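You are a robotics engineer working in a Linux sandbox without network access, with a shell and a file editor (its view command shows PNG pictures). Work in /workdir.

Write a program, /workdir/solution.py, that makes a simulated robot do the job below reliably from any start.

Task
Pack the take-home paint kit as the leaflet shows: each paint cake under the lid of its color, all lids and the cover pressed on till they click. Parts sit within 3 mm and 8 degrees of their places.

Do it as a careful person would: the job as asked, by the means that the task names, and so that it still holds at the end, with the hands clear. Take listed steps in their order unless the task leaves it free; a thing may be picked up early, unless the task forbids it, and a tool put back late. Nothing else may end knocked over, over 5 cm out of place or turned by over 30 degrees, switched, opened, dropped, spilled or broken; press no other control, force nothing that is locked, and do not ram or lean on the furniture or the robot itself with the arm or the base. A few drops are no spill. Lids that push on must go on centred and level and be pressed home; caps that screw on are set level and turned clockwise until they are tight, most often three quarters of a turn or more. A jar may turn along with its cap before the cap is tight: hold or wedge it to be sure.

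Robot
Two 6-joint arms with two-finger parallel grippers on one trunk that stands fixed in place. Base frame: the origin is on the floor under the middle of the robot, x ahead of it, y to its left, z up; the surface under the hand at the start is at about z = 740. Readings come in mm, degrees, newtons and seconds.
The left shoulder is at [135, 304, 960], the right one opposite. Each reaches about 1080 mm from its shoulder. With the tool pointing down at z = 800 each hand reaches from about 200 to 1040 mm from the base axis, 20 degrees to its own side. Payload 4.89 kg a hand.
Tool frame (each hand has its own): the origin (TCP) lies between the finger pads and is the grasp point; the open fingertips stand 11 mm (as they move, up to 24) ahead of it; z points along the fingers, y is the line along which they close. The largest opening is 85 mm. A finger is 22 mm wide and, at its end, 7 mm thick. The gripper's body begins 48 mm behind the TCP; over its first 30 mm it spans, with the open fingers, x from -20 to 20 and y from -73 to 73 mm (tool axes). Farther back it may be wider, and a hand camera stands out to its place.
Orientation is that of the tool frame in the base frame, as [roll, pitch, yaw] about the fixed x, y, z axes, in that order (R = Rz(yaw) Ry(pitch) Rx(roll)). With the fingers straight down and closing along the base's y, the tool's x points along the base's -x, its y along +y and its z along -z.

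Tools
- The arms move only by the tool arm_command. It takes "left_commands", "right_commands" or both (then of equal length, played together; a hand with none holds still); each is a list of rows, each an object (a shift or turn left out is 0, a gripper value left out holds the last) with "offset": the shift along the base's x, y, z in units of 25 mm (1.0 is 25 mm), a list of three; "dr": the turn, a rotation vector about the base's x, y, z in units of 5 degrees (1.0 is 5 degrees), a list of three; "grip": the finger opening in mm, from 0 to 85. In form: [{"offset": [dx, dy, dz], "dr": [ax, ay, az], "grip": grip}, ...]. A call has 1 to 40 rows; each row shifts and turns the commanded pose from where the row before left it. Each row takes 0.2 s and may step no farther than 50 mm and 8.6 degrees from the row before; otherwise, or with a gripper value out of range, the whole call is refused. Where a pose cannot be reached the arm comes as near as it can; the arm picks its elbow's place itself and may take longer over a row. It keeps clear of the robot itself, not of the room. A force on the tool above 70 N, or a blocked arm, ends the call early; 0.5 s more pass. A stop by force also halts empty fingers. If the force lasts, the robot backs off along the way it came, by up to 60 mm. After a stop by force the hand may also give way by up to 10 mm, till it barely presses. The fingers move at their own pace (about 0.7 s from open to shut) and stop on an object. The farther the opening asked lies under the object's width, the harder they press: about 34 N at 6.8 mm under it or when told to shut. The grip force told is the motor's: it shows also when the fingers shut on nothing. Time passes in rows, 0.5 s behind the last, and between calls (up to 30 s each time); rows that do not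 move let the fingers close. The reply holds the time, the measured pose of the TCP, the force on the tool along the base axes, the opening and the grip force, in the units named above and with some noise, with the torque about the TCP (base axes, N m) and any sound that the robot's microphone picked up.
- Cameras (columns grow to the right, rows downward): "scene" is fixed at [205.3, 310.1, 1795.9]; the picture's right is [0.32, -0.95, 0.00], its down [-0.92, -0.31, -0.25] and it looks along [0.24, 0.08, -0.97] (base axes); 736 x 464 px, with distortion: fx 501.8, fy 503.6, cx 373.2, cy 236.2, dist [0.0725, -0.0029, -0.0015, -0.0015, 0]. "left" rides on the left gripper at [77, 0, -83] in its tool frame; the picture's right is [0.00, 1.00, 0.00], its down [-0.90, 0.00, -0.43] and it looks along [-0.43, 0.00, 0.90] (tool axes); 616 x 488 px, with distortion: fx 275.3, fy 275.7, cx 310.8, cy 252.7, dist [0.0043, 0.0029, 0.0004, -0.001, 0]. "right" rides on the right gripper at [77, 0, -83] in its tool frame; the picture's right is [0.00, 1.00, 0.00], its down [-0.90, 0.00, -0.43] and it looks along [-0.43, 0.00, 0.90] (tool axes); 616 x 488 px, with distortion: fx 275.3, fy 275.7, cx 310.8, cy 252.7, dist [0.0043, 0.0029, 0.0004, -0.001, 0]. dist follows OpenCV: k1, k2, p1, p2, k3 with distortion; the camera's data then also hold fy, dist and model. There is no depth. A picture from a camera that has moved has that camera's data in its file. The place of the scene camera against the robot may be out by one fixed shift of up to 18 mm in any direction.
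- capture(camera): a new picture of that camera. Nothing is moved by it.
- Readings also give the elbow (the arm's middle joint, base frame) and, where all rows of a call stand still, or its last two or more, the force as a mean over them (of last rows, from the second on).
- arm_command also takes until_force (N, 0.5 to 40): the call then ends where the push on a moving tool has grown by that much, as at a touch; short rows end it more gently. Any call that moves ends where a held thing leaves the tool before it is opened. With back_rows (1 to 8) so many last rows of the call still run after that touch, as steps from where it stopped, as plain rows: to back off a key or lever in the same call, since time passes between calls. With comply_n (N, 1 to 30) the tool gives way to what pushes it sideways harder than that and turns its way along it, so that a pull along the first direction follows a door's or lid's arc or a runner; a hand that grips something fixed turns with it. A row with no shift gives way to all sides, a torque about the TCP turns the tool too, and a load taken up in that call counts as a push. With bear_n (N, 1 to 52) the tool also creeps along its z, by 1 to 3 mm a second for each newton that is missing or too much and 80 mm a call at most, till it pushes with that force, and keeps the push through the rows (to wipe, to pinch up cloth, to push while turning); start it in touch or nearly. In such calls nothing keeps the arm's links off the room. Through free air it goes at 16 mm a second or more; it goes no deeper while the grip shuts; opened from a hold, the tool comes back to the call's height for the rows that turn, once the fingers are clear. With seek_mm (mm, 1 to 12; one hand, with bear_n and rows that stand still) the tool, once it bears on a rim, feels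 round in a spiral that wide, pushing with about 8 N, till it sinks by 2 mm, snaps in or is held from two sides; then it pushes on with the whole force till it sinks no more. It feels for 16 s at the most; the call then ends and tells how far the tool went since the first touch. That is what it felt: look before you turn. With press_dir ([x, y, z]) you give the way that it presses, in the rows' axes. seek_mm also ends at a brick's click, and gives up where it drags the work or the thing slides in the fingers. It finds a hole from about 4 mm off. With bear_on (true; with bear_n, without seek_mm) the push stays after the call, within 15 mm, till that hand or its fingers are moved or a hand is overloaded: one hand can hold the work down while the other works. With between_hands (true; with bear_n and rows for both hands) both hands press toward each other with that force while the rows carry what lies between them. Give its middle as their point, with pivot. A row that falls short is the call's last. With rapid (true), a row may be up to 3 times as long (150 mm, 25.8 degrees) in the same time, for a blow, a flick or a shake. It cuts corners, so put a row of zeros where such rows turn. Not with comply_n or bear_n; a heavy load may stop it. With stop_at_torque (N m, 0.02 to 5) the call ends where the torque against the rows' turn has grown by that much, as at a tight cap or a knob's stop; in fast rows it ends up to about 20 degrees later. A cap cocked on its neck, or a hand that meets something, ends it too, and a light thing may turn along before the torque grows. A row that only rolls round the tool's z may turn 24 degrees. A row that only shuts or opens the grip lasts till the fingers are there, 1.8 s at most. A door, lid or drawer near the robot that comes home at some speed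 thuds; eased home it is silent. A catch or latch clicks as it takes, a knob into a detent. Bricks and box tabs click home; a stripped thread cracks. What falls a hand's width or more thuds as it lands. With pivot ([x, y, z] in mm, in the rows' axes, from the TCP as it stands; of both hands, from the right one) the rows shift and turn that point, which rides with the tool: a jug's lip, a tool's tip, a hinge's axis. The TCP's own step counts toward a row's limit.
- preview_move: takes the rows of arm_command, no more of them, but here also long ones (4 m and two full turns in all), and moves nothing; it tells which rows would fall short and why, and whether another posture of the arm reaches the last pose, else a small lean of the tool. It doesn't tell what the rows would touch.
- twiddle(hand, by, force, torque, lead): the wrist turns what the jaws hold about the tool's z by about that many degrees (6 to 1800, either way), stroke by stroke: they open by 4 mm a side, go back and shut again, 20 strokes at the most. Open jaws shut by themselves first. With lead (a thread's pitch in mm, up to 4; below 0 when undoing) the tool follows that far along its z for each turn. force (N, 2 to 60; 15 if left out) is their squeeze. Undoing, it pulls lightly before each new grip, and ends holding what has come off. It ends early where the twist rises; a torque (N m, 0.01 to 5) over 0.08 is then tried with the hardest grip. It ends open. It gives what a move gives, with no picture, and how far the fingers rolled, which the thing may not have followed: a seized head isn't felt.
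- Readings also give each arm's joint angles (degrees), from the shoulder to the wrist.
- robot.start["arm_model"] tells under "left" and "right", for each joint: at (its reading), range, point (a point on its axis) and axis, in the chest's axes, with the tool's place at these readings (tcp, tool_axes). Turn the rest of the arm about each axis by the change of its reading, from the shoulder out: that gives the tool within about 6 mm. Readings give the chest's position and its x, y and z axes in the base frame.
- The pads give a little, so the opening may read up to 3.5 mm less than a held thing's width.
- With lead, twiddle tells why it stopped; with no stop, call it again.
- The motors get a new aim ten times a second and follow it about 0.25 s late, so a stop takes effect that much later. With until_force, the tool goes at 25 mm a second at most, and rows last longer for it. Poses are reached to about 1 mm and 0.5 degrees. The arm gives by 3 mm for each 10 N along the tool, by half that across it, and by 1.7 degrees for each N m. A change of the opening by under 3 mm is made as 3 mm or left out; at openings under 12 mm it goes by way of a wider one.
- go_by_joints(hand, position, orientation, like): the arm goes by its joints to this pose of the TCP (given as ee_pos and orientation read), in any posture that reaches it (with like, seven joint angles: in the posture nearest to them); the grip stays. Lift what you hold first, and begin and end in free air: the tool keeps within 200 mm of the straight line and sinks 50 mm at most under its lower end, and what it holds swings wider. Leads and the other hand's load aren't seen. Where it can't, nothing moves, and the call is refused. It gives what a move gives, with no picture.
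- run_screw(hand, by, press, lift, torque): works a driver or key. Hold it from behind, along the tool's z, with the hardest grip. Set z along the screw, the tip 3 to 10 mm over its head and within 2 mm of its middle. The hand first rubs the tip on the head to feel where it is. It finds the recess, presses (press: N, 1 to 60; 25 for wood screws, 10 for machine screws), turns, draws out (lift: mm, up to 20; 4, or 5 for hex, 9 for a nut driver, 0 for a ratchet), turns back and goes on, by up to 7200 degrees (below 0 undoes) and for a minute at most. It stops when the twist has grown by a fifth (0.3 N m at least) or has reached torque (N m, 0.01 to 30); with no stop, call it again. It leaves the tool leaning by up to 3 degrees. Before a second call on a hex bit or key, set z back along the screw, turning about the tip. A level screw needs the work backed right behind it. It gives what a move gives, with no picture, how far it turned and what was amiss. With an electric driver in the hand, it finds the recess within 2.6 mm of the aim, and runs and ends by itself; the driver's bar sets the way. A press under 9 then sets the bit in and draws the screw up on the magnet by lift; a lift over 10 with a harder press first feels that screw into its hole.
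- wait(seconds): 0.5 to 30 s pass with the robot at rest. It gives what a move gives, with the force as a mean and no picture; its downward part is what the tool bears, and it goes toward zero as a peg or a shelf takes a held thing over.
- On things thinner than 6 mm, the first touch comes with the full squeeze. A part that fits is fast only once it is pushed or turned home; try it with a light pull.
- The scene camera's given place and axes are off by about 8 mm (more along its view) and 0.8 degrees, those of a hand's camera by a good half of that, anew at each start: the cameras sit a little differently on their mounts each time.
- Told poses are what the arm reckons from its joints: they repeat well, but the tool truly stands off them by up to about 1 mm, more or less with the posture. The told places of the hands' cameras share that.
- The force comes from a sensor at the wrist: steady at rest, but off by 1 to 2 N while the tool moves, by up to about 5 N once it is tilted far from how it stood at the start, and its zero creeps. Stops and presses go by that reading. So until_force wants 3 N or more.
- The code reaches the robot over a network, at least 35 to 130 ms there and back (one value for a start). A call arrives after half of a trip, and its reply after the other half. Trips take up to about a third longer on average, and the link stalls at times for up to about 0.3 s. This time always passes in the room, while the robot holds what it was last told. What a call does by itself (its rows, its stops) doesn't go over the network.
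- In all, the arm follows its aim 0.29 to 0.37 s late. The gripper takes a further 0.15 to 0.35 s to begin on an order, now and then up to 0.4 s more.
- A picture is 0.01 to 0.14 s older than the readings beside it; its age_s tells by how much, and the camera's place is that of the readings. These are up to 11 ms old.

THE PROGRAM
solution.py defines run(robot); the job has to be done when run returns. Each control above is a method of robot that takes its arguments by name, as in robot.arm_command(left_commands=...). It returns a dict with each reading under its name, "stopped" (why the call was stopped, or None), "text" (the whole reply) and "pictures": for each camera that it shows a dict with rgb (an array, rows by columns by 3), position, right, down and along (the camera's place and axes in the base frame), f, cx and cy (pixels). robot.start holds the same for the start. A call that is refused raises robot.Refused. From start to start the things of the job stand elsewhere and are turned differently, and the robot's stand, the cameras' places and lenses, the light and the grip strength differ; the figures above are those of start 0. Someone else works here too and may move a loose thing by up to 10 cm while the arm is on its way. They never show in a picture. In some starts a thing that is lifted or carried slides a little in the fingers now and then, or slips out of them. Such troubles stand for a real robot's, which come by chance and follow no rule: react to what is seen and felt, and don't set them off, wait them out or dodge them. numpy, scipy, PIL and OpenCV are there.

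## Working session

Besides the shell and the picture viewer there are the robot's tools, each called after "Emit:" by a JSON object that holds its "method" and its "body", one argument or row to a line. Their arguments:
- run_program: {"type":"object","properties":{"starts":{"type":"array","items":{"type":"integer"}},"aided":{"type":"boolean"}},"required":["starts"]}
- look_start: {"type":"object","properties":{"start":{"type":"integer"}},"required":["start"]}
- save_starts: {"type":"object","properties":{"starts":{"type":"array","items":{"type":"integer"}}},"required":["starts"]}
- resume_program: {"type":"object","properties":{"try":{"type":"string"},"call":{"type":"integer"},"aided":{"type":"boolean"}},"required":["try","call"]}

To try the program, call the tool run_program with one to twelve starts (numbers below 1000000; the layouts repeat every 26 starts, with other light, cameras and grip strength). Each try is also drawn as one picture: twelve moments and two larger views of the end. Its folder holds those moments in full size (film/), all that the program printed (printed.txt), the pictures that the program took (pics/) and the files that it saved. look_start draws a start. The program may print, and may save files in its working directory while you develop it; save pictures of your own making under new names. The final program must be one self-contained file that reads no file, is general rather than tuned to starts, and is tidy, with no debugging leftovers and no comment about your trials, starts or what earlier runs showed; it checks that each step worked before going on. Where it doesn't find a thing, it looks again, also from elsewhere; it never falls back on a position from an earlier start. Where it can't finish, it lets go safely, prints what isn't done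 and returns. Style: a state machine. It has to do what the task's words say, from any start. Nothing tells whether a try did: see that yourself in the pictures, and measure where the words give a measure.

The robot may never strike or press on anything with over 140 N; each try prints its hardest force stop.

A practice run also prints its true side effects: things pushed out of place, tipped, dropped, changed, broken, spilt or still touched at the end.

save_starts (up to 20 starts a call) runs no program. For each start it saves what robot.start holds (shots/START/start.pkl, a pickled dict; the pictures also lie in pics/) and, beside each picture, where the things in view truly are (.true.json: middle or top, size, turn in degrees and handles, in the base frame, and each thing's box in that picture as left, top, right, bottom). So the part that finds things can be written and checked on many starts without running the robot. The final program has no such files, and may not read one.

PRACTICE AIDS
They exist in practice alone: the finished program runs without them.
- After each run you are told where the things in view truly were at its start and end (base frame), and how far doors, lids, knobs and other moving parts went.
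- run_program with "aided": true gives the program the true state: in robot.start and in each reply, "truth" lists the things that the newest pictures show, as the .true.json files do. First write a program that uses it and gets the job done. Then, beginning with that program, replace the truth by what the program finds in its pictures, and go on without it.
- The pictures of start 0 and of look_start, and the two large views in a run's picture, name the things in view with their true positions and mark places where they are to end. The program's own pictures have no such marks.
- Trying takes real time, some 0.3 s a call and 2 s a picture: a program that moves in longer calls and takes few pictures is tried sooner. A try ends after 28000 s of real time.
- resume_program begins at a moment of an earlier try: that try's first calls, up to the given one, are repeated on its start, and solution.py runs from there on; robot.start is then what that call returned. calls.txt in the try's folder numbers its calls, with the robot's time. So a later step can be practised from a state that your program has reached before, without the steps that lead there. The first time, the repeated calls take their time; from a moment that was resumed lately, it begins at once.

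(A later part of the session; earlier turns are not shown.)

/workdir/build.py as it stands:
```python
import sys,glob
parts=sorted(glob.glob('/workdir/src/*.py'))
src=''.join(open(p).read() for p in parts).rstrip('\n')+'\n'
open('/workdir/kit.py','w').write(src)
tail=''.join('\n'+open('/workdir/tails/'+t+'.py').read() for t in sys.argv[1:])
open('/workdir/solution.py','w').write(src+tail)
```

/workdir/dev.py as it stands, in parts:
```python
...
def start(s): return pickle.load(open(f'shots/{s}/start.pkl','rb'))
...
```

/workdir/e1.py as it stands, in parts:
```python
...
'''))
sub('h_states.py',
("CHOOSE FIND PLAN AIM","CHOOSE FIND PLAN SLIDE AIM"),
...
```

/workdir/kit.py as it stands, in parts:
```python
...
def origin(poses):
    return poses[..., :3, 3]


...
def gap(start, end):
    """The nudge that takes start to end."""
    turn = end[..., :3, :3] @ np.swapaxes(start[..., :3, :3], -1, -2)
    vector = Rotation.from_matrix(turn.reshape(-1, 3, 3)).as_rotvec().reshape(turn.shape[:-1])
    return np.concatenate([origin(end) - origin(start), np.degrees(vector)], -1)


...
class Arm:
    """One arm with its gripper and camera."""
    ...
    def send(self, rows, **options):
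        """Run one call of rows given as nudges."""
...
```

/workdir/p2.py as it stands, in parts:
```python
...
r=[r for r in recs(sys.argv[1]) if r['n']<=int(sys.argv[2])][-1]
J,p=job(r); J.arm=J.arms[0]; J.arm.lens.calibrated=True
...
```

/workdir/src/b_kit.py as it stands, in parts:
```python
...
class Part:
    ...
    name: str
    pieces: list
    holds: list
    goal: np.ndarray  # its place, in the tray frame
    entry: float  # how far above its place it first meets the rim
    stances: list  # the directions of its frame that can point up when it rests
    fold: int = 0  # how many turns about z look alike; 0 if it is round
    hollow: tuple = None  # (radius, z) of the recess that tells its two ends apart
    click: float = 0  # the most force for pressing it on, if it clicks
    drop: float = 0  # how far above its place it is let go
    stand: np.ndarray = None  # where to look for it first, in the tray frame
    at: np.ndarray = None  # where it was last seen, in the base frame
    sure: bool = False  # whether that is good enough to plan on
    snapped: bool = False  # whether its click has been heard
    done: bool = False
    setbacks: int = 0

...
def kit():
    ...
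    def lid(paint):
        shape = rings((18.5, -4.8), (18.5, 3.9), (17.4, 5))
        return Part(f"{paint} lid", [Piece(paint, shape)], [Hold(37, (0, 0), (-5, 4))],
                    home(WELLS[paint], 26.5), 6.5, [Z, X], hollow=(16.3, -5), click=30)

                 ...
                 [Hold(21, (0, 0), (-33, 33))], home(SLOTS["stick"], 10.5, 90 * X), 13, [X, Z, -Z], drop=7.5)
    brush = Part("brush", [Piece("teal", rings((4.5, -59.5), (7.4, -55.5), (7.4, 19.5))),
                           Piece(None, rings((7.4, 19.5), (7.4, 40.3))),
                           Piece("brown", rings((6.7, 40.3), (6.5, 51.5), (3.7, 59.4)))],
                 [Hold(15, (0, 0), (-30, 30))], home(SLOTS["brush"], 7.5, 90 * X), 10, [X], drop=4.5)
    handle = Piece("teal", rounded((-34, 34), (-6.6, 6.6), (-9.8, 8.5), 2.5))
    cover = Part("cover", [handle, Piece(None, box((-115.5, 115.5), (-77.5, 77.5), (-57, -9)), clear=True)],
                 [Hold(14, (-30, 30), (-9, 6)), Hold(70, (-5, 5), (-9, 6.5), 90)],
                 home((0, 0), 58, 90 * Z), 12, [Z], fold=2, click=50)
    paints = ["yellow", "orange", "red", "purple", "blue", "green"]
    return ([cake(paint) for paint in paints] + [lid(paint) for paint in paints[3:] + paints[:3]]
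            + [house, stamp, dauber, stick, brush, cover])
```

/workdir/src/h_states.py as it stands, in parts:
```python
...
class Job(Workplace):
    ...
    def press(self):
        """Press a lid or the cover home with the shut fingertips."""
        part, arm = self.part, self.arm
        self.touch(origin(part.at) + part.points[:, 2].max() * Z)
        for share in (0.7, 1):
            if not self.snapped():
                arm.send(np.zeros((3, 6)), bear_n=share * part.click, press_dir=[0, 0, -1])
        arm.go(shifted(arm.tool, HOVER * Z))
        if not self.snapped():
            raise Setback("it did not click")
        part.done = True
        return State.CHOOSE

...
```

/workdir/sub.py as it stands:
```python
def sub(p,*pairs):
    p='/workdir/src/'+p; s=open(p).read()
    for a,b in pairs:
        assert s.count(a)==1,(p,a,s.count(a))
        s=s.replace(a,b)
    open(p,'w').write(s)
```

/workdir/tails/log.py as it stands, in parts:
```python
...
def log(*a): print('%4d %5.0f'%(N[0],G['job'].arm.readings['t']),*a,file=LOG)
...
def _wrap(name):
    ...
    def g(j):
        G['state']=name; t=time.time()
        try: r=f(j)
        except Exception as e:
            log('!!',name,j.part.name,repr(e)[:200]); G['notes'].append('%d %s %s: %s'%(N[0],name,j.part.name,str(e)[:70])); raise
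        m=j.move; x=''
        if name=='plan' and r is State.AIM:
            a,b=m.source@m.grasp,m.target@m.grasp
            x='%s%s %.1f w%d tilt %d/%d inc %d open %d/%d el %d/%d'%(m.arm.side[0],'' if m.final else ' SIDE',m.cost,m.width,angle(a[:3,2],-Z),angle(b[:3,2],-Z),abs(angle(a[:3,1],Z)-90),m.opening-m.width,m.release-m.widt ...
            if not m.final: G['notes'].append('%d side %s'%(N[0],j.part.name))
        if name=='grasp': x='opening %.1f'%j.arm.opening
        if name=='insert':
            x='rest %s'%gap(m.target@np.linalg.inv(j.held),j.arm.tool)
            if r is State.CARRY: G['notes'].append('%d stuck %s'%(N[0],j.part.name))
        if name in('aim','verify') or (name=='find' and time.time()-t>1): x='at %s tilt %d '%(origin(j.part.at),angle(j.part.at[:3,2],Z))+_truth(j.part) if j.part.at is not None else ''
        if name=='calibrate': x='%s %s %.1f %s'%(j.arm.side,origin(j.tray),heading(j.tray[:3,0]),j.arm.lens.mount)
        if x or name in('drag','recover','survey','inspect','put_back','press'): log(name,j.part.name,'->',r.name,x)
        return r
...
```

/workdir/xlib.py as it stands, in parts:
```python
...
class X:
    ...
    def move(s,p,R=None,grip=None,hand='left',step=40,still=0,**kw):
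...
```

```bash
cd /workdir && python - <<'EOF'
from sub import sub
sub('b_kit.py',("click: float = 0  # the most force for pressing it on, if it clicks","click: float = 0  # the usual force for pressing it on, if it clicks"),("click=30)","click=22)"),("click=50)","click=35)"))
sub('h_states.py',("for share in (0.7, 1):","for more in (0, 8, 16):"),("bear_n=share * part.click","bear_n=part.click + more"))
EOF
cat > tails/drop.py <<'EOF'
# practice only: lets parts fall on the way, to try the recovery
_follow=Arm.follow
def follow(arm,path,**o):
    j=G['job']
    if 'rng' not in G: G['rng']=np.random.default_rng(int(np.asarray(j.robot.start['pictures']['scene']['rgb']).sum())+SALT); G['dropped']=set()
    if G['state']=='carry' and j.part.name not in G['dropped'] and len(path)>2:
        G['dropped'].add(j.part.name)
        if G['rng'].random()<RATE(j.part):
            k=int(G['rng'].integers(1,len(path))); P=np.concatenate([[arm.tool],path[:k+1]]); rows=gap(P[:-1],P[1:])
            C=[{"offset":(r[:3]/25).tolist(),"dr":(r[3:]/5).tolist(),"grip":0.0 if i<k-2 else min(85.,j.move.width+14.)} for i,r in enumerate(rows)][:40]
            arm.readings.update(arm.robot.arm_command(**{arm.side+'_commands':C})); r=arm.send(np.zeros((1,6)))
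            log('DROP',j.part.name,origin(arm.tool)); return dict(r,stopped='DROP')
    return _follow(arm,path,**o)
Arm.follow=follow
SALT=0
RATE=lambda p: 0.25 if 'cake' in p.name or 'lid' in p.name else 0.6
EOF
sed -i "s/G\['notes'\].append('%d %s %s: %s'%(N\[0\],name,j.part.name,str(e)\[:70\]))/G['notes'].append('%d %s %s: %s'%(N[0],name,j.part.name,'DROP' if 'DROP' in str(e) else 'SLIP' if 'held thing' in str(e) else str(e)[:40]))/; s/\[:600\]/[:900]/" tails/log.py; python build.py log drop
```

```text
(no output)
```

Emit:
{"method": "run_program", "body": {
  "starts": [7,9,16,19,1,8,4,13],
  "aided": true
}}

```text
start 7: the program ran to its end; ended at 1043 s after 551 calls; force stops 0; side effects: none; picture: runs/021_start7/film.png
truly, at the start (base frame, mm): paint cake middle [580.0, -231.0, 766.0], turned -37.0 degrees; paint cake middle [619.0, -266.0, 766.0], turned -60.0 degrees; paint cake middle [707.0, -318.0, 756.0], turned 45.0 degrees; paint cake middle [515.0, 0.0, 759.0], turned 9.0 degrees; paint cake middle [648.0, 47.0, 766.0], turned 48.0 degrees; paint cake middle [527.0, -260.0, 766.0], turned -22.0 degrees; paint dauber middle [588.0, -13.0, 771.0], turned 113.0 degrees; flower stamp middle [721.0, -110.0, 768.0], turned 109.0 degrees; wooden house middle [845.0, 251.0, 772.0], turned -135.0 degrees; kit brush middle [725.0, 117.0, 765.0], turned -135.0 degrees; paste stick middle [1005.0, 93.0, 762.0], turned -45.0 degrees; paint lid middle [496.0, -144.0, 757.0], turned -81.0 degrees; paint lid middle [416.0, -114.0, 754.0], turned -88.0 degrees; paint lid middle [781.0, 217.0, 757.0], turned 158.0 degrees; paint lid middle [678.0, 149.0, 754.0], turned 13.0 degrees; paint lid middle [598.0, -175.0, 757.0],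 turned -52.0 degrees
truly, at the end (base frame, mm): paint cake middle [908.0, 57.0, 771.0], turned -3.0 degrees; paint cake middle [873.0, 22.0, 771.0], turned -46.0 degrees; paint cake middle [838.0, -13.0, 771.0], turned 27.0 degrees; paint cake middle [873.0, 92.0, 771.0], turned 50.0 degrees; paint cake middle [838.0, 58.0, 771.0], turned 1.0 degrees; paint cake middle [803.0, 23.0, 771.0], turned -25.0 degrees; paint dauber middle [804.0, -47.0, 776.0], turned 116.0 degrees; flower stamp middle [768.0, -12.0, 773.0], turned -135.0 degrees; wooden house middle [760.0, -55.0, 777.0], turned 135.0 degrees; kit brush middle [761.0, 100.0, 759.0], turned -132.0 degrees; paste stick middle [730.0, 16.0, 767.0], turned -135.0 degrees; paint lid middle [908.0, 57.0, 783.0], turned -99.0 degrees; paint lid middle [873.0, 22.0, 783.0], turned -115.0 degrees; paint lid middle [839.0, -13.0, 783.0], turned 121.0 degrees; paint lid middle [873.0, 92.0, 783.0], turned -121.0 degrees; paint lid middle [838.0, 58.0, 783.0], turned -47.0 degrees
Stopped at the brush: there is no way to take hold of it. Not done: brush, cover.
t 1043 real 1479 80 carry orange cake: DROP; 139 carry blue cake: DROP; 241 carry green lid: DROP; 302 carry orange lid: SLIP; seek red lid; seek house; seek stamp; 394 carry dauber: it slipped out of the fingers; 435 carry stick: DROP; 474 carry brush: it slipped out of the fingers; 487 plan brush: there is no way to take hold of it; 494 plan brush: there is no way to take hold of it; 501 plan brush: there is no way to take hold of it; 508 plan brush: there is no way to take hold of it; 515 plan brush: there is no way to take hold of it; 522 plan brush: there is no way to take hold of it; 529 plan brush: there is no way to take hold of it; 536 plan brush: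 there is no way to take hold of it; 543 plan brush: there is no way to take hold of it; 550 plan brush: there is no way to take hold of it

start 9: the program ran to its end; ended at 1057 s after 590 calls; force stops 0; side effects: none; picture: runs/021_start9/film.png
truly, at the start (base frame, mm): paint cake middle [687.0, 172.0, 759.0], turned -82.0 degrees; paint cake middle [449.0, -43.0, 756.0], turned 39.0 degrees; paint cake middle [542.0, -144.0, 766.0], turned 121.0 degrees; paint cake middle [549.0, 56.0, 756.0], turned 49.0 degrees; paint cake middle [726.0, -29.0, 766.0], turned 129.0 degrees; paint cake middle [592.0, -193.0, 766.0], turned -158.0 degrees; paint dauber middle [772.0, -160.0, 771.0], turned -17.0 degrees; flower stamp middle [806.0, -100.0, 768.0], turned -127.0 degrees; wooden house middle [880.0, 286.0, 772.0], turned -135.0 degrees; kit brush middle [760.0, 152.0, 765.0], turned -135.0 degrees; paste stick middle [916.0, 377.0, 762.0], turned 64.0 degrees; paint lid middle [694.0, -209.0, 757.0], turned 154.0 degrees; paint lid middle [614.0, -41.0, 757.0], turned 133.0 degrees; paint lid middle [848.0, 221.0, 757.0], turned -136.0 degrees; paint lid middle [747.0, 216.0, 755.0], turned 6.0 degrees; paint lid middle [678.0, -142.0, 757.0], turned -122.0 degrees
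truly, at the end (base frame, mm): paint cake middle [942.0, 91.0, 771.0], turned 146.0 degrees; paint cake middle [907.0, 56.0, 771.0], turned 125.0 degrees; paint cake middle [873.0, 21.0, 771.0], turned 154.0 degrees; paint cake middle [906.0, 126.0, 771.0], turned -101.0 degrees; paint cake middle [872.0, 91.0, 771.0], turned 161.0 degrees; paint cake middle [838.0, 56.0, 771.0], turned -140.0 degrees; paint dauber middle [839.0, -13.0, 776.0], turned -86.0 degrees; flower stamp middle [803.0, 22.0, 773.0], turned -135.0 degrees; wooden house middle [794.0, -21.0, 777.0], turned 135.0 degrees; kit brush middle [843.0, 129.0, 765.0], turned -135.0 degrees; paste stick middle [765.0, 51.0, 768.0], turned -135.0 degrees; paint lid middle [942.0, 91.0, 783.0], turned 136.0 degrees; paint lid middle [907.0, 56.0, 783.0], turned 165.0 degrees; paint lid middle [873.0, 21.0, 783.0], turned -72.0 degrees; paint lid middle [906.0, 126.0, 783.0], turned 38.0 degrees; paint lid middle [872.0, 91.0, 783.0], turned -93.0 degrees
The paint kit is packed.
t 1057 real 1525 seek yellow cake; 118 carry purple cake: DROP; 225 carry green lid: DROP; seek yellow lid; 279 grasp orange lid: the fingers did not close on it; 318 carry red lid: DROP; 332 side dauber; 346 aim red lid: it is not where it was; seek house; seek stamp; 453 carry stick: DROP; 472 side brush; 557 carry cover: DROP

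start 16: the program ran to its end; ended at 990 s after 529 calls; force stops 0; side effects: none; picture: runs/021_start16/film.png
truly, at the start (base frame, mm): paint cake middle [639.0, -130.0, 766.0], turned 13.0 degrees; paint cake middle [569.0, -18.0, 759.0], turned 173.0 degrees; paint cake middle [551.0, -361.0, 766.0], turned 53.0 degrees; paint cake middle [445.0, -166.0, 766.0], turned -46.0 degrees; paint cake middle [892.0, -115.0, 766.0], turned 46.0 degrees; paint cake middle [490.0, -67.0, 756.0], turned 49.0 degrees; paint dauber middle [694.0, -305.0, 771.0], turned -163.0 degrees; flower stamp middle [576.0, -302.0, 768.0], turned 47.0 degrees; wooden house middle [845.0, 180.0, 772.0], turned -135.0 degrees; kit brush middle [710.0, 82.0, 759.0], turned 143.0 degrees; paste stick middle [773.0, 156.0, 762.0], turned 178.0 degrees; paint lid middle [590.0, -83.0, 757.0], turned 46.0 degrees; paint lid middle [581.0, -230.0, 757.0], turned 138.0 degrees; paint lid middle [463.0, -296.0, 754.0], turned 51.0 degrees; paint lid middle [644.0, -262.0, 757.0], turned -7.0 degrees; paint lid middle [643.0, -27.0, 757.0], turned -51.0 degrees
truly, at the end (base frame, mm): paint cake middle [907.0, -15.0, 771.0], turned 27.0 degrees; paint cake middle [873.0, -50.0, 771.0], turned 48.0 degrees; paint cake middle [838.0, -84.0, 771.0], turned 77.0 degrees; paint cake middle [873.0, 20.0, 771.0], turned -77.0 degrees; paint cake middle [838.0, -15.0, 771.0], turned 65.0 degrees; paint cake middle [803.0, -49.0, 771.0], turned -11.0 degrees; paint dauber middle [804.0, -120.0, 776.0], turned 80.0 degrees; flower stamp middle [768.0, -84.0, 773.0], turned 135.0 degrees; wooden house middle [759.0, -128.0, 777.0], turned 136.0 degrees; kit brush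 middle [808.0, 22.0, 764.0], turned -135.0 degrees; paste stick middle [730.0, -56.0, 767.0], turned -134.0 degrees; paint lid middle [907.0, -15.0, 783.0], turned 21.0 degrees; paint lid middle [873.0, -50.0, 783.0], turned 142.0 degrees; paint lid middle [838.0, -84.0, 783.0], turned 158.0 degrees; paint lid middle [873.0, 20.0, 783.0], turned 1.0 degrees; paint lid middle [838.0, -15.0, 783.0], turned -63.0 degrees
The paint kit is packed.
t 990 real 1372 137 carry green cake: DROP; 170 carry purple lid: DROP; 250 carry yellow lid: DROP; seek house; seek stamp; 359 carry dauber: DROP; 400 carry stick: DROP; 449 carry brush: DROP; 463 side brush; seek cover

start 19: the program ran to its end; ended at 1115 s after 612 calls; force stops 0; side effects: none; picture: runs/021_start19/film.png
truly, at the start (base frame, mm): paint cake middle [585.0, -187.0, 766.0], turned 22.0 degrees; paint cake middle [915.0, 36.0, 766.0], turned -70.0 degrees; paint cake middle [536.0, 33.0, 766.0], turned -148.0 degrees; paint cake middle [665.0, 144.0, 766.0], turned 47.0 degrees; paint cake middle [692.0, 218.0, 766.0], turned -94.0 degrees; paint cake middle [501.0, -169.0, 756.0], turned -41.0 degrees; paint dauber middle [715.0, -155.0, 771.0], turned 78.0 degrees; flower stamp middle [535.0, -73.0, 768.0], turned 140.0 degrees; wooden house middle [880.0, 357.0, 772.0], turned -135.0 degrees; kit brush middle [760.0, 223.0, 765.0], turned -135.0 degrees; paste stick middle [1006.0, 486.0, 762.0], turned -73.0 degrees; paint lid middle [593.0, -56.0, 757.0], turned -106.0 degrees; paint lid middle [600.0, 93.0, 757.0], turned -114.0 degrees; paint lid middle [668.0, 46.0, 757.0], turned 42.0 degrees; paint lid middle [655.0, -202.0, 757.0], turned -159.0 degrees; paint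 lid middle [429.0, -31.0, 752.0], turned 175.0 degrees
truly, at the end (base frame, mm): paint cake middle [839.0, 129.0, 771.0], turned 107.0 degrees; paint dauber middle [715.0, -155.0, 771.0], turned 78.0 degrees; flower stamp middle [535.0, -73.0, 768.0], turned 140.0 degrees; wooden house middle [816.0, 167.0, 771.0], turned 72.0 degrees; kit brush middle [760.0, 223.0, 765.0], turned -135.0 degrees; paste stick middle [1006.0, 486.0, 762.0], turned -73.0 degrees; paint lid middle [942.0, 163.0, 783.0], turned -101.0 degrees; paint lid middle [909.0, 129.0, 783.0], turned -27.0 degrees; paint lid middle [874.0, 94.0, 783.0], turned -35.0 degrees; paint lid middle [907.0, 198.0, 783.0], turned 154.0 degrees; paint lid middle [873.0, 163.0, 783.0], turned -155.0 degrees; paint lid middle [839.0, 129.0, 783.0], turned -103.0 degrees; case cover middle [1136.0, 373.0, 785.0], turned 176.0 degrees
Stopped at the house: it is no longer where it was. Not done: house, stamp, dauber, stick, brush, cover.
t 1115 real 1552 73 carry orange cake: DROP; seek purple cake; 269 carry orange lid: DROP; 331 carry house: DROP; 338 find house: it is no longer where it was; 367 find house: it is no longer where it was; 396 find house: it is no longer where it was; 425 find house: it is no longer where it was; 454 find house: it is no longer where it was; 489 find house: it is no longer where it was; 518 find house: it is no longer where it was; 547 find house: it is no longer where it was; 576 find house: it is no longer where it was; 611 find house: it is no longer where it was

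start 1: the program ran to its end; ended at 1332 s after 653 calls; force stops 0; side effects: pk yellow on the floor; picture: runs/021_start1/film.png
truly, at the start (base frame, mm): paint cake middle [541.0, 243.0, 766.0], turned -10.0 degrees; paint cake middle [600.0, 158.0, 766.0], turned 8.0 degrees; paint cake middle [457.0, 59.0, 759.0], turned -16.0 degrees; paint cake middle [613.0, 79.0, 766.0], turned -70.0 degrees; paint cake middle [489.0, 251.0, 766.0], turned -110.0 degrees; paint cake middle [537.0, 169.0, 766.0], turned -140.0 degrees; paint dauber middle [617.0, 353.0, 771.0], turned -111.0 degrees; flower stamp middle [316.0, 101.0, 763.0], turned -55.0 degrees; wooden house middle [370.0, 675.0, 772.0], turned -90.0 degrees; kit brush middle [325.0, 467.0, 758.0], turned 29.0 degrees; paste stick middle [521.0, 697.0, 762.0], turned 9.0 degrees; paint lid middle [465.0, 329.0, 757.0], turned -52.0 degrees; paint lid middle [389.0, 384.0, 757.0], turned 64.0 degrees; paint lid middle [616.0, 273.0, 757.0], turned 93.0 degrees; paint lid middle [451.0, 123.0, 757.0], turned 134.0 degrees; paint lid middle [391.0, 170.0, 757.0], turned 179.0 degrees
truly, at the end (base frame, mm): paint cake middle [541.0, 243.0, 766.0], turned -10.0 degrees; paint cake middle [600.0, 158.0, 766.0], turned 8.0 degrees; paint cake middle [459.0, -630.0, 16.0], turned -91.0 degrees; paint cake middle [613.0, 79.0, 766.0], turned -70.0 degrees; paint cake middle [489.0, 251.0, 766.0], turned -110.0 degrees; paint cake middle [537.0, 169.0, 766.0], turned -140.0 degrees; paint dauber middle [617.0, 353.0, 771.0], turned -111.0 degrees; flower stamp middle [316.0, 101.0, 763.0], turned -55.0 degrees; wooden house middle [370.0, 675.0, 772.0], turned -90.0 degrees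; kit brush middle [325.0, 467.0, 758.0], turned 29.0 degrees; paint lid middle [465.0, 329.0, 757.0], turned -52.0 degrees; paint lid middle [389.0, 384.0, 757.0], turned 64.0 degrees; paint lid middle [616.0, 273.0, 757.0], turned 93.0 degrees; paint lid middle [451.0, 123.0, 757.0], turned 134.0 degrees; paint lid middle [391.0, 170.0, 757.0], turned 179.0 degrees; paint lid middle [370.0, 295.0, 757.0], turned 26.0 degrees
Stopped at the yellow cake: it is not to be seen. Not done: yellow cake, orange cake, red cake, purple cake, blue cake, green cake, purple lid, blue lid, green lid, yellow lid, orange lid, red lid, house, stamp, dauber, stick, brush, cover.
t 1332 real 1969 48 carry yellow cake: DROP; 67 find yellow cake: it is no longer where it was; 132 survey yellow cake: it is not to be seen; 197 survey yellow cake: it is not to be seen; 262 survey yellow cake: it is not to be seen; 327 survey yellow cake: it is not to be seen; 392 survey yellow cake: it is not to be seen; 457 survey yellow cake: it is not to be seen; 522 survey yellow cake: it is not to be seen; 587 survey yellow cake: it is not to be seen; 652 survey yellow cake: it is not to be seen

start 8: the program ran to its end; ended at 912 s after 521 calls; force stops 0; side effects: none; picture: runs/021_start8/film.png
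truly, at the start (base frame, mm): paint cake middle [422.0, 110.0, 759.0], turned -79.0 degrees; paint cake middle [600.0, 259.0, 766.0], turned 86.0 degrees; paint cake middle [423.0, 255.0, 766.0], turned 135.0 degrees; paint cake middle [525.0, 167.0, 766.0], turned 37.0 degrees; paint cake middle [619.0, 474.0, 766.0], turned -48.0 degrees; paint cake middle [527.0, 399.0, 766.0], turned -177.0 degrees; paint dauber middle [575.0, 308.0, 771.0], turned -96.0 degrees; flower stamp middle [340.0, 316.0, 768.0], turned 174.0 degrees; wooden house middle [370.0, 725.0, 772.0], turned -90.0 degrees; kit brush middle [380.0, 333.0, 759.0], turned -90.0 degrees; paste stick middle [377.0, 633.0, 762.0], turned 4.0 degrees; paint lid middle [323.0, 192.0, 753.0], turned 45.0 degrees; paint lid middle [612.0, 183.0, 757.0], turned 75.0 degrees; paint lid middle [349.0, 569.0, 757.0], turned 141.0 degrees; paint lid middle [362.0, 442.0, 757.0], turned -63.0 degrees; paint lid middle [329.0, 127.0, 752.0], turned 142.0 degrees
truly, at the end (base frame, mm): paint cake middle [553.0, 631.0, 771.0], turned 56.0 degrees; paint cake middle [552.0, 582.0, 771.0], turned 138.0 degrees; paint cake middle [552.0, 533.0, 771.0], turned 177.0 degrees; paint cake middle [503.0, 631.0, 771.0], turned 101.0 degrees; paint cake middle [503.0, 582.0, 771.0], turned -23.0 degrees; paint cake middle [503.0, 533.0, 771.0], turned -59.0 degrees; paint dauber middle [575.0, 308.0, 771.0], turned -96.0 degrees; flower stamp middle [340.0, 316.0, 768.0], turned 174.0 degrees; wooden house middle [509.0, 170.0, 755.0], turned 75.0 degrees; kit brush middle [380.0, 333.0, 759.0], turned -90.0 degrees; paste stick middle [377.0, 633.0, 762.0], turned 4.0 degrees; paint lid middle [553.0, 631.0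, 783.0], turned 64.0 degrees; paint lid middle [552.0, 582.0, 783.0], turned 127.0 degrees; paint lid middle [552.0, 533.0, 783.0], turned 41.0 degrees; paint lid middle [503.0, 631.0, 783.0], turned -42.0 degrees; paint lid middle [503.0, 582.0, 783.0], turned 162.0 degrees
Stopped at the house: it cannot be brought to its place. Not done: house, stamp, dauber, stick, brush, cover.
t 912 real 1213 87 carry purple cake: DROP; 133 carry green cake: DROP; 244 carry orange lid: DROP; 289 carry red lid: DROP; 333 carry house: DROP; 346 side house; 364 side house; 382 side house; 400 side house; 418 side house; 436 side house; 454 side house; 472 side house; 481 insert house: it slipped out of the fingers; 489 side house; 507 side house; 519 choose house: it cannot be brought to its place

start 4: the program ran to its end; ended at 977 s after 526 calls; force stops 0; side effects: none; picture: runs/021_start4/film.png
truly, at the start (base frame, mm): paint cake middle [821.0, -88.0, 766.0], turned -5.0 degrees; paint cake middle [930.0, -103.0, 766.0], turned -52.0 degrees; paint cake middle [765.0, -77.0, 766.0], turned 105.0 degrees; paint cake middle [836.0, -281.0, 766.0], turned 119.0 degrees; paint cake middle [965.0, 13.0, 766.0], turned 15.0 degrees; paint cake middle [733.0, -255.0, 766.0], turned 10.0 degrees; paint dauber middle [821.0, -211.0, 771.0], turned -116.0 degrees; flower stamp middle [906.0, -375.0, 754.0], turned 133.0 degrees; wooden house middle [720.0, 275.0, 772.0], turned -90.0 degrees; kit brush middle [909.0, 271.0, 759.0], turned 143.0 degrees; paste stick middle [735.0, 478.0, 762.0], turned 15.0 degrees; paint lid middle [983.0, -270.0, 757.0], turned -149.0 degrees; paint lid middle [674.0, -223.0, 754.0], turned 31.0 degrees; paint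 lid middle [865.0, -149.0, 757.0], turned -176.0 degrees; paint lid middle [727.0, -132.0, 757.0], turned -14.0 degrees; paint lid middle [908.0, -270.0, 757.0], turned 58.0 degrees
truly, at the end (base frame, mm): paint cake middle [902.0, 181.0, 771.0], turned -23.0 degrees; paint cake middle [902.0, 132.0, 771.0], turned -72.0 degrees; paint cake middle [902.0, 83.0, 771.0], turned 120.0 degrees; paint cake middle [852.0, 181.0, 771.0], turned 169.0 degrees; paint cake middle [852.0, 132.0, 771.0], turned 39.0 degrees; paint cake middle [852.0, 83.0, 771.0], turned 34.0 degrees; paint dauber middle [902.0, 34.0, 776.0], turned -98.0 degrees; flower stamp middle [851.0, 34.0, 773.0], turned 89.0 degrees; wooden house middle [876.0, -4.0, 777.0], turned 0.0 degrees; kit brush middle [804.0, 137.0, 764.0], turned -90.0 degrees; paste stick middle [804.0, 27.0, 767.0], turned -90.0 degrees; paint lid middle [902.0, 181.0, 783.0], turned -97.0 degrees; paint lid middle [902.0, 131.0, 784.0], turned -93.0 degrees; paint lid middle [902.0, 83.0, 783.0], turned -158.0 degrees; paint lid middle [852.0, 181.0, 783.0], turned -33.0 degrees; paint lid middle [852.0, 132.0, 783.0], turned 98.0 degrees
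The paint kit is packed.
t 977 real 1352 99 carry purple cake: DROP; 208 carry yellow lid: DROP; 265 carry red lid: DROP; 310 carry house: DROP; seek house; 351 carry stamp: DROP; 384 carry dauber: DROP; 424 carry stick: DROP; 492 carry cover: DROP; seek cover

start 13: the program ran to its end; ended at 1302 s after 711 calls; force stops 0; side effects: none; picture: runs/021_start13/film.png
truly, at the start (base frame, mm): paint cake middle [541.0, -250.0, 766.0], turned 51.0 degrees; paint cake middle [622.0, -223.0, 766.0], turned 136.0 degrees; paint cake middle [675.0, -346.0, 766.0], turned -24.0 degrees; paint cake middle [501.0, -200.0, 766.0], turned -51.0 degrees; paint cake middle [574.0, -338.0, 766.0], turned 120.0 degrees; paint cake middle [762.0, -258.0, 766.0], turned 109.0 degrees; paint dauber middle [652.0, -35.0, 771.0], turned 173.0 degrees; flower stamp middle [538.0, -11.0, 754.0], turned 124.0 degrees; wooden house middle [845.0, 180.0, 772.0], turned -135.0 degrees; kit brush middle [743.0, 114.0, 759.0], turned 160.0 degrees; paste stick middle [936.0, 214.0, 762.0], turned -149.0 degrees; paint lid middle [609.0, -278.0, 757.0], turned 139.0 degrees; paint lid middle [466.0, -145.0, 757.0], turned -169.0 degrees; paint lid middle [692.0, -227.0, 757.0], turned -127.0 degrees; paint lid middle [426.0, -196.0, 757.0], turned 112.0 degrees; paint lid middle [738.0, -322.0, 753.0], turned 27.0 degrees
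truly, at the end (base frame, mm): paint cake middle [908.0, -15.0, 771.0], turned 84.0 degrees; paint cake middle [873.0, -50.0, 771.0], turned 148.0 degrees; paint cake middle [873.0, 20.0, 771.0], turned -61.0 degrees; paint cake middle [838.0, -14.0, 771.0], turned 129.0 degrees; paint cake middle [803.0, -49.0, 771.0], turned 102.0 degrees; paint dauber middle [803.0, -119.0, 776.0], turned 174.0 degrees; flower stamp middle [768.0, -83.0, 773.0], turned -135.0 degrees; wooden house middle [757.0, -125.0, 773.0], turned -45.0 degrees; kit brush middle [809.0, 23.0, 764.0], turned -136.0 degrees; paste stick middle [730.0, -54.0, 767.0], turned -135.0 degrees; paint lid middle [908.0, -15.0, 783.0], turned 134.0 degrees; paint lid middle [873.0, -50.0, 783.0], turned 166.0 degrees; paint lid middle [838.0, -85.0, 783.0], turned -26.0 degrees; paint lid middle [873.0, 20.0, 783.0], turned 27.0 degrees; paint lid middle [838.0, -14.0, 783.0], turned 78.0 degrees; paint lid middle [803.0, -49.0, 783.0], turned -122.0 degrees
The paint kit is packed.
t 1302 real 2079 125 carry green cake: DROP; seek purple lid; 189 carry blue lid: DROP; 227 carry green lid: it slipped out of the fingers; 241 side green lid; 284 carry yellow lid: DROP; 323 carry orange lid: DROP; 386 carry house: DROP; seek house; 412 stuck house; seek house; 473 carry stick: DROP; 543 find house: it is no longer where it was; 572 find house: it is no longer where it was; 601 find house: it is no longer where it was; seek house; 636 stuck house; seek house; 643 stuck house; seek house; 650 stuck house; seek house; 657 insert house: it does not go in; seek cover
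```

```bash
cd /workdir && wc -l src/*.py && cat src/a_base.py src/b_kit.py
```

```text
  132 src/a_base.py
  208 src/b_kit.py
  262 src/c_arm.py
  187 src/d_view.py
  238 src/e_fit.py
  159 src/f_plan.py
  176 src/g_job.py
  386 src/h_states.py
 1748 total
"""Pack the take-home paint kit as its leaflet shows.

The program finds the tray, calibrates the hand cameras on it and surveys the
loose parts.  A state machine then takes the parts in the leaflet's order
through FIND, PLAN, AIM, GRASP, CARRY, INSERT and VERIFY.  A part that lies
awkwardly is first stood on a free spot of the board.

Lengths are in mm, angles in degrees, forces in N; poses are 4 x 4 matrices.
"""
from contextlib import suppress
from dataclasses import dataclass, field, replace
from enum import Enum
from functools import cached_property, lru_cache
from itertools import combinations, product

import cv2
import numpy as np
from scipy.optimize import least_squares
from scipy.spatial import ConvexHull
from scipy.spatial.transform import Rotation


class Setback(Exception):
    """A step did not work out; the state machine decides how to go on."""


# ---------------------------------------------------------------- geometry

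X, Y, Z = np.eye(3)


def pose(at=(0, 0, 0), turn=(0, 0, 0)):
    """Poses from positions and rotation vectors; both may be stacked."""
    at, turn = np.broadcast_arrays(np.asarray(at, float), np.asarray(turn, float))
    out = np.tile(np.eye(4), at.shape[:-1] + (1, 1))
    rotation = Rotation.from_rotvec(np.radians(turn).reshape(-1, 3))
    out[..., :3, :3] = rotation.as_matrix().reshape(at.shape + (3,))
    out[..., :3, 3] = at
    return out


def frame(x, y, z, at):
    """Poses from their axes and origins."""
    top = np.stack(np.broadcast_arrays(x, y, z, at), -1)
    return np.concatenate([top, np.broadcast_to([0, 0, 0, 1.0], top.shape[:-2] + (1, 4))], -2)


def turned(axis, angles):
    return pose(turn=np.multiply.outer(angles, axis))


def swung(start, end):
    """The shortest turn that takes one direction to another."""
    return turned(unit(np.cross(start, end) + 1e-7 * Y), angle(start, end))


def origin(poses):
    return poses[..., :3, 3]


def place(poses, points):
    """Points (n, 3) as seen from outside each of the poses."""
    return points @ np.swapaxes(poses[..., :3, :3], -1, -2) + poses[..., None, :3, 3]


def shifted(poses, by):
    return pose(by) @ poses


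def nudged(poses, by):
    """Shift (by[:3]) and turn (by[3:]) poses about their own origins, in base axes."""
    by = np.asarray(by, float)
    return pose(origin(poses) + by[..., :3], by[..., 3:]) @ shifted(poses, -origin(poses))


def gap(start, end):
    """The nudge that takes start to end."""
    turn = end[..., :3, :3] @ np.swapaxes(start[..., :3, :3], -1, -2)
    vector = Rotation.from_matrix(turn.reshape(-1, 3, 3)).as_rotvec().reshape(turn.shape[:-1])
    return np.concatenate([origin(end) - origin(start), np.degrees(vector)], -1)


def length(vectors):
    return np.linalg.norm(vectors, axis=-1)


def unit(vectors):
    return vectors / np.maximum(length(vectors), 1e-9)[..., None]


def angle(a, b):
    return np.degrees(np.arccos(np.clip(np.sum(unit(a) * unit(b), -1), -1, 1)))


def compass(degrees):
    """Level unit vectors with these headings."""
    a = np.radians(degrees)
    return np.stack([np.cos(a), np.sin(a), np.zeros_like(a)], -1)


def heading(vectors):
    return np.degrees(np.arctan2(vectors[..., 1], vectors[..., 0]))


def rings(*profile, sides=24):
    """Points of a turned shape from its (radius, z) profile."""
    circle = compass(np.arange(sides) * 360 / sides)
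    return np.concatenate([r * circle + z * Z for r, z in profile])


def box(xs, ys, zs, spacing=np.inf):
    """Corners of a box, or points on its faces at most spacing apart."""
    axes = [np.linspace(a, b, max(2, 1 + int(np.ceil(abs(b - a) / spacing)))) for a, b in (xs, ys, zs)]
    points = np.array(list(product(*axes)))
    return points[((points == points.min(0)) | (points == points.max(0))).any(1)]


def rounded(xs, ys, zs, radius):
    """Points of a box with rounded edges."""
    ball = unit(box((-1, 1), (-1, 1), (-1, 1), 1))
    core = box(*[(a + radius, b - radius) for a, b in (xs, ys, zs)])
    points = (core[:, None] + radius * ball).reshape(-1, 3)
    return points[ConvexHull(points).vertices]


def fill(image, points, value, margin=0):
    """Paint the convex hull of 2-D points, grown by margin pixels."""
    hull = cv2.convexHull(np.round(np.clip(points, -9000, 9000) * 8).astype(np.int32))
    cv2.fillConvexPoly(image, hull, value, shift=3)
    if margin:
        cv2.polylines(image, [hull], True, value, int(2 * margin), shift=3)


# ------------------------------------------------------- the kit's fixed parts
# The tray frame has its origin in the middle of the tray's top face, x toward
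# the leaflet and y to the left.

TABLE_Z = 740.0
TABLE, BOARD, FLOOR = -30.0, -18.0, -13.0
TRAY_HALF = (73.9, 111.7)
BOARD_X, BOARD_Y = (-173, 132), (-418, 418)
WELL_RADIUS = 16.4
WELLS = {"red": (46.8, 85.6), "orange": (46.8, 36.8), "yellow": (46.8, -12.0),
         "dauber": (46.8, -60.8), "green": (-3.0, 85.6), "blue": (-3.0, 36.8),
         "purple": (-3.0, -12.0)}
SLOTS = {"stamp": (-3.0, -60.8, 14.4, 14.4), "house": (21.9, -97.6, 19.4, 3.4),
         "brush": (-49.8, 42.8, 8.0, 60.4), "stick": (-49.8, -67.8, 10.95, 35.5)}
RECESSES = [SLOTS[name][:2] + (20.35, 13.85) for name in ("stick", "brush")]
HOLDER = pose((-135, 180, BOARD), 90 * Z)  # in which the house stands at first
LEAFLET_LEAN, LEAFLET_HALF = 30.0, 213.0
STANDS = [place(HOLDER, box((-29.5, 29.5), (-13.5, 13.5), (0, 10)))] + [
    box((x - 15, x + 15), (y - 4, y + 4), (BOARD, -5)) for x, y in [(-123, -28), (-123, 42), (-135, 255), (-135, 300)]]


def in_cut_out(points):
    """Which points of the tray's top face lie in one of its openings."""
    flat = points[..., None, :2]
    oblongs = np.array(list(SLOTS.values()) + RECESSES)
    return ((length(flat - np.array(list(WELLS.values()))) < WELL_RADIUS).any(-1)
            | (abs(flat - oblongs[:, :2]) < oblongs[:, 2:]).all(-1).any(-1))


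def tray_edges():
    """Points on the edges of the tray's top face, with normals that point off the white."""
    points, normals = [], []
    for x, y in WELLS.values():
        ring = compass(np.arange(0, 360, 15.0))
        points += list(WELL_RADIUS * ring + (x, y, 0))
        normals += list(-ring)
    oblongs = [((0, 0) + TRAY_HALF, 1)] + [(o, -1) for o in list(SLOTS.values()) + RECESSES]
    for ((x, y, a, b), outward), side in product(oblongs, (-1, 1)):
        for out, reach, along, half in ((X, a, Y, b), (Y, b, X, a)):
            for t in np.linspace(2.5 - half, half - 2.5, max(2, int(half / 3))):
                points.append(side * reach * out + t * along + (x, y, 0))
                normals.append(side * outward * out)
    points, normals = np.array(points), np.array(normals)
    tangents = np.cross(Z, normals)
    clear = ~(in_cut_out(points - normals + 2 * tangents) | in_cut_out(points - normals - 2 * tangents))
    return points[clear], normals[clear]


EDGE_POINTS, EDGE_NORMALS = tray_edges()


def fixtures():
    """Convex pieces, in the tray frame, of the board and the tray."""
    a, b = TRAY_HALF
    pieces = [box(BOARD_X, BOARD_Y, (TABLE, BOARD)), box((-a - 9, a + 9), (-b - 9, b + 9), (BOARD, -11))]
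    x, half = RECESSES[0][0], RECESSES[0][2] - 1
    pieces += [box((-a, x - half), (-b, b), (BOARD, 0)), box((x + half, a), (-b, b), (BOARD, 0))]
    ends = [-b] + [y + s * h for _, y, _, h in RECESSES for s in (-1, 1)] + [b]
    pieces += [box((-a, a), ends[i:i + 2], (BOARD, 0)) for i in (0, 2, 4)]
    return pieces


def leaflet_stand(half_width):
    """Steps that enclose the leaning leaflet, seen from the middle of its foot."""
    return [box((h * np.tan(np.radians(LEAFLET_LEAN)) - 2, 320), (-half_width, half_width), (0, h + 10))
            for h in range(0, 280, 10)]


FIXTURES = fixtures()


# ------------------------------------------------------------------- the parts

# Hue, its tolerance, and the least and most saturation after white balance.
COLOURS = {"red": (1, 8, 0.42, 2), "orange": (22, 6, 0.5, 2), "yellow": (48, 7, 0.48, 2),
           "green": (132, 20, 0.28, 2), "teal": (186, 10, 0.42, 2), "blue": (220, 9, 0.44, 2),
           "purple": (264, 14, 0.32, 2), "pink": (330, 13, 0.3, 2), "wood": (35, 5, 0.24, 0.62),
           "brown": (24, 8, 0.25, 0.62), "white": (0, 180, -1, 0.09)}


class Piece:
    """A convex piece of a part; one without a colour is not looked for."""

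    def __init__(self, colour, points, clear=False):
        self.colour, self.points = colour, points
        self.planes = np.unique(ConvexHull(self.points).equations.round(4), axis=0)
        self.opaque = not clear

    def outside(self, points):
        """How far points lie outside each of the piece's faces."""
        return points @ self.planes[:, :3].T + self.planes[:, 3]

    def hides(self, points, eye):
        """Which points lie behind this piece as seen from the eye."""
        rate = (eye - points) @ self.planes[:, :3].T + 1e-9
        crossing = -(self.outside(points) + 0.15) / rate
        return np.where(rate < 0, crossing, 0).max(1).clip(0) < np.where(rate > 0, crossing, 1).min(1)


@dataclass(eq=False)
class Hold:
    """Two opposite sides of a part's first piece that the pads can take."""
    width: float
    xs: tuple  # the sides' extent across the part's axis
    zs: tuple  # and along it
    spin: float = 0  # about the part's z; at 0 the fingers close along its y


@dataclass(eq=False)
class Part:
    """A part of the kit.  Its frame's z is its axis of symmetry."""
    name: str
    pieces: list
    holds: list
    goal: np.ndarray  # its place, in the tray frame
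    entry: float  # how far above its place it first meets the rim
    stances: list  # the directions of its frame that can point up when it rests
    fold: int = 0  # how many turns about z look alike; 0 if it is round
    hollow: tuple = None  # (radius, z) of the recess that tells its two ends apart
    click: float = 0  # the usual force for pressing it on, if it clicks
    drop: float = 0  # how far above its place it is let go
    stand: np.ndarray = None  # where to look for it first, in the tray frame
    at: np.ndarray = None  # where it was last seen, in the base frame
    sure: bool = False  # whether that is good enough to plan on
    snapped: bool = False  # whether its click has been heard
    done: bool = False
    setbacks: int = 0

    @property
    def colour(self):
        return self.pieces[0].colour

    @cached_property
    def points(self):
        return np.concatenate([piece.points for piece in self.pieces])

    @cached_property
    def shell(self):
        return box(*zip(self.points.min(0), self.points.max(0)), 16)

    @cached_property
    def long(self):
        return np.ptp(self.points, axis=0).max() > 60

    def hulls(self, at):
        return [place(at, piece.points) for piece in self.pieces]

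    def depth(self, at):
        """How far the part reaches below its origin."""
        return -(self.points @ at[2, :3]).min()

    def reversed(self, at):
        """The pose with the ends of the first piece swapped."""
        zs = self.pieces[0].points[:, 2]
        return at @ pose((zs.min() + zs.max()) * Z, 180 * X)

    def spins(self):
        return turned(Z, np.arange(0, 360, 360 / (self.fold or 24)))

    def error(self, at, goal):
        """How far a pose is from a goal, as (shift, turn) and up to the part's symmetry."""
        turn = length(gap(at, goal @ self.spins())[:, 3:]).min() if self.fold else angle(at[:3, 2], goal[:3, 2])
        return length(origin(at) - origin(goal)), turn


def kit():
    """The parts in the order of the leaflet."""
    def home(xy, z, turn=(0, 0, 0)):
        return pose((xy[0], xy[1], FLOOR + z), turn)

    def cake(paint):
        shape = rings((14.5, -14.2), (16, -12.7), (16, 12.1), (14.5, 13.6))
        return Part(f"{paint} cake", [Piece(paint, shape)], [Hold(32, (0, 0), (-12.5, 12.5))],
                    home(WELLS[paint], 14), 13, [Z, X], hollow=(14.0, 13.8))

    def lid(paint):
        shape = rings((18.5, -4.8), (18.5, 3.9), (17.4, 5))
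        return Part(f"{paint} lid", [Piece(paint, shape)], [Hold(37, (0, 0), (-5, 4))],
                    home(WELLS[paint], 26.5), 6.5, [Z, X], hollow=(16.3, -5), click=22)

    gable = [(x, y, z) for x, z in [(-19, -20), (19, -20), (-19, 6), (19, 6), (0, 20)] for y in (-3, 3)]
    house = Part("house", [Piece("wood", np.array(gable))],
                 [Hold(6, (-19, 19), (-20, 10)), Hold(38, (-2, 2), (-20, 6), 90)],
                 home(SLOTS["house"], 20), 13, [Z, Y], fold=2, stand=HOLDER @ pose(20 * Z))
    petals = [Piece("pink", rings((3.8, 15.9), (3.8, 16), sides=16) + 5.75 * way, clear=True) for way in (X, Y, -X, -Y)]
    stamp = Part("stamp", [Piece("wood", rounded((-13.9, 13.9), (-13.9, 13.9), (-12.2, 15.8), 0.8)),
                           Piece("red", box((-13.4, 13.4), (-13.4, 13.4), (-16, -12.2)))] + petals,
                 [Hold(28, (-13, 13), (-13, 15))], home(SLOTS["stamp"], 16), 13, [Z, X, -Z], fold=4)
    dauber = Part("dauber", [Piece("wood", rings((6.9, -1.5), (6.9, 17.5), (4.9, 19.5))),
                             Piece("wood", rings((16.2, -3.7), (16.2, -1.5))),
                             Piece("yellow", rings((14.5, -19.5), (16, -18), (16, -3.7)))],
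                  [Hold(14.3, (0, 0), (-1, 17))], home(WELLS["dauber"], 19.5), 13, [Z, X, -Z])
    stick = Part("stick", [Piece("pink", rings((9.1, -34.6), (10.5, -33.2), (10.5, 13))),
                           Piece("white", rings((10.6, 13), (10.6, 34), (10.1, 34.6)), clear=True)],
                 [Hold(21, (0, 0), (-33, 33))], home(SLOTS["stick"], 10.5, 90 * X), 13, [X, Z, -Z], drop=7.5)
    brush = Part("brush", [Piece("teal", rings((4.5, -59.5), (7.4, -55.5), (7.4, 19.5))),
                           Piece(None, rings((7.4, 19.5), (7.4, 40.3))),
                           Piece("brown", rings((6.7, 40.3), (6.5, 51.5), (3.7, 59.4)))],
                 [Hold(15, (0, 0), (-30, 30))], home(SLOTS["brush"], 7.5, 90 * X), 10, [X], drop=4.5)
    handle = Piece("teal", rounded((-34, 34), (-6.6, 6.6), (-9.8, 8.5), 2.5))
    cover = Part("cover", [handle, Piece(None, box((-115.5, 115.5), (-77.5, 77.5), (-57, -9)), clear=True)],
                 [Hold(14, (-30, 30), (-9, 6)), Hold(70, (-5, 5), (-9, 6.5), 90)],
                 home((0, 0), 58, 90 * Z), 12, [Z], fold=2, click=35)
    paints = ["yellow", "orange", "red", "purple", "blue", "green"]
    return ([cake(paint) for paint in paints] + [lid(paint) for paint in paints[3:] + paints[:3]]
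            + [house, stamp, dauber, stick, brush, cover])
```

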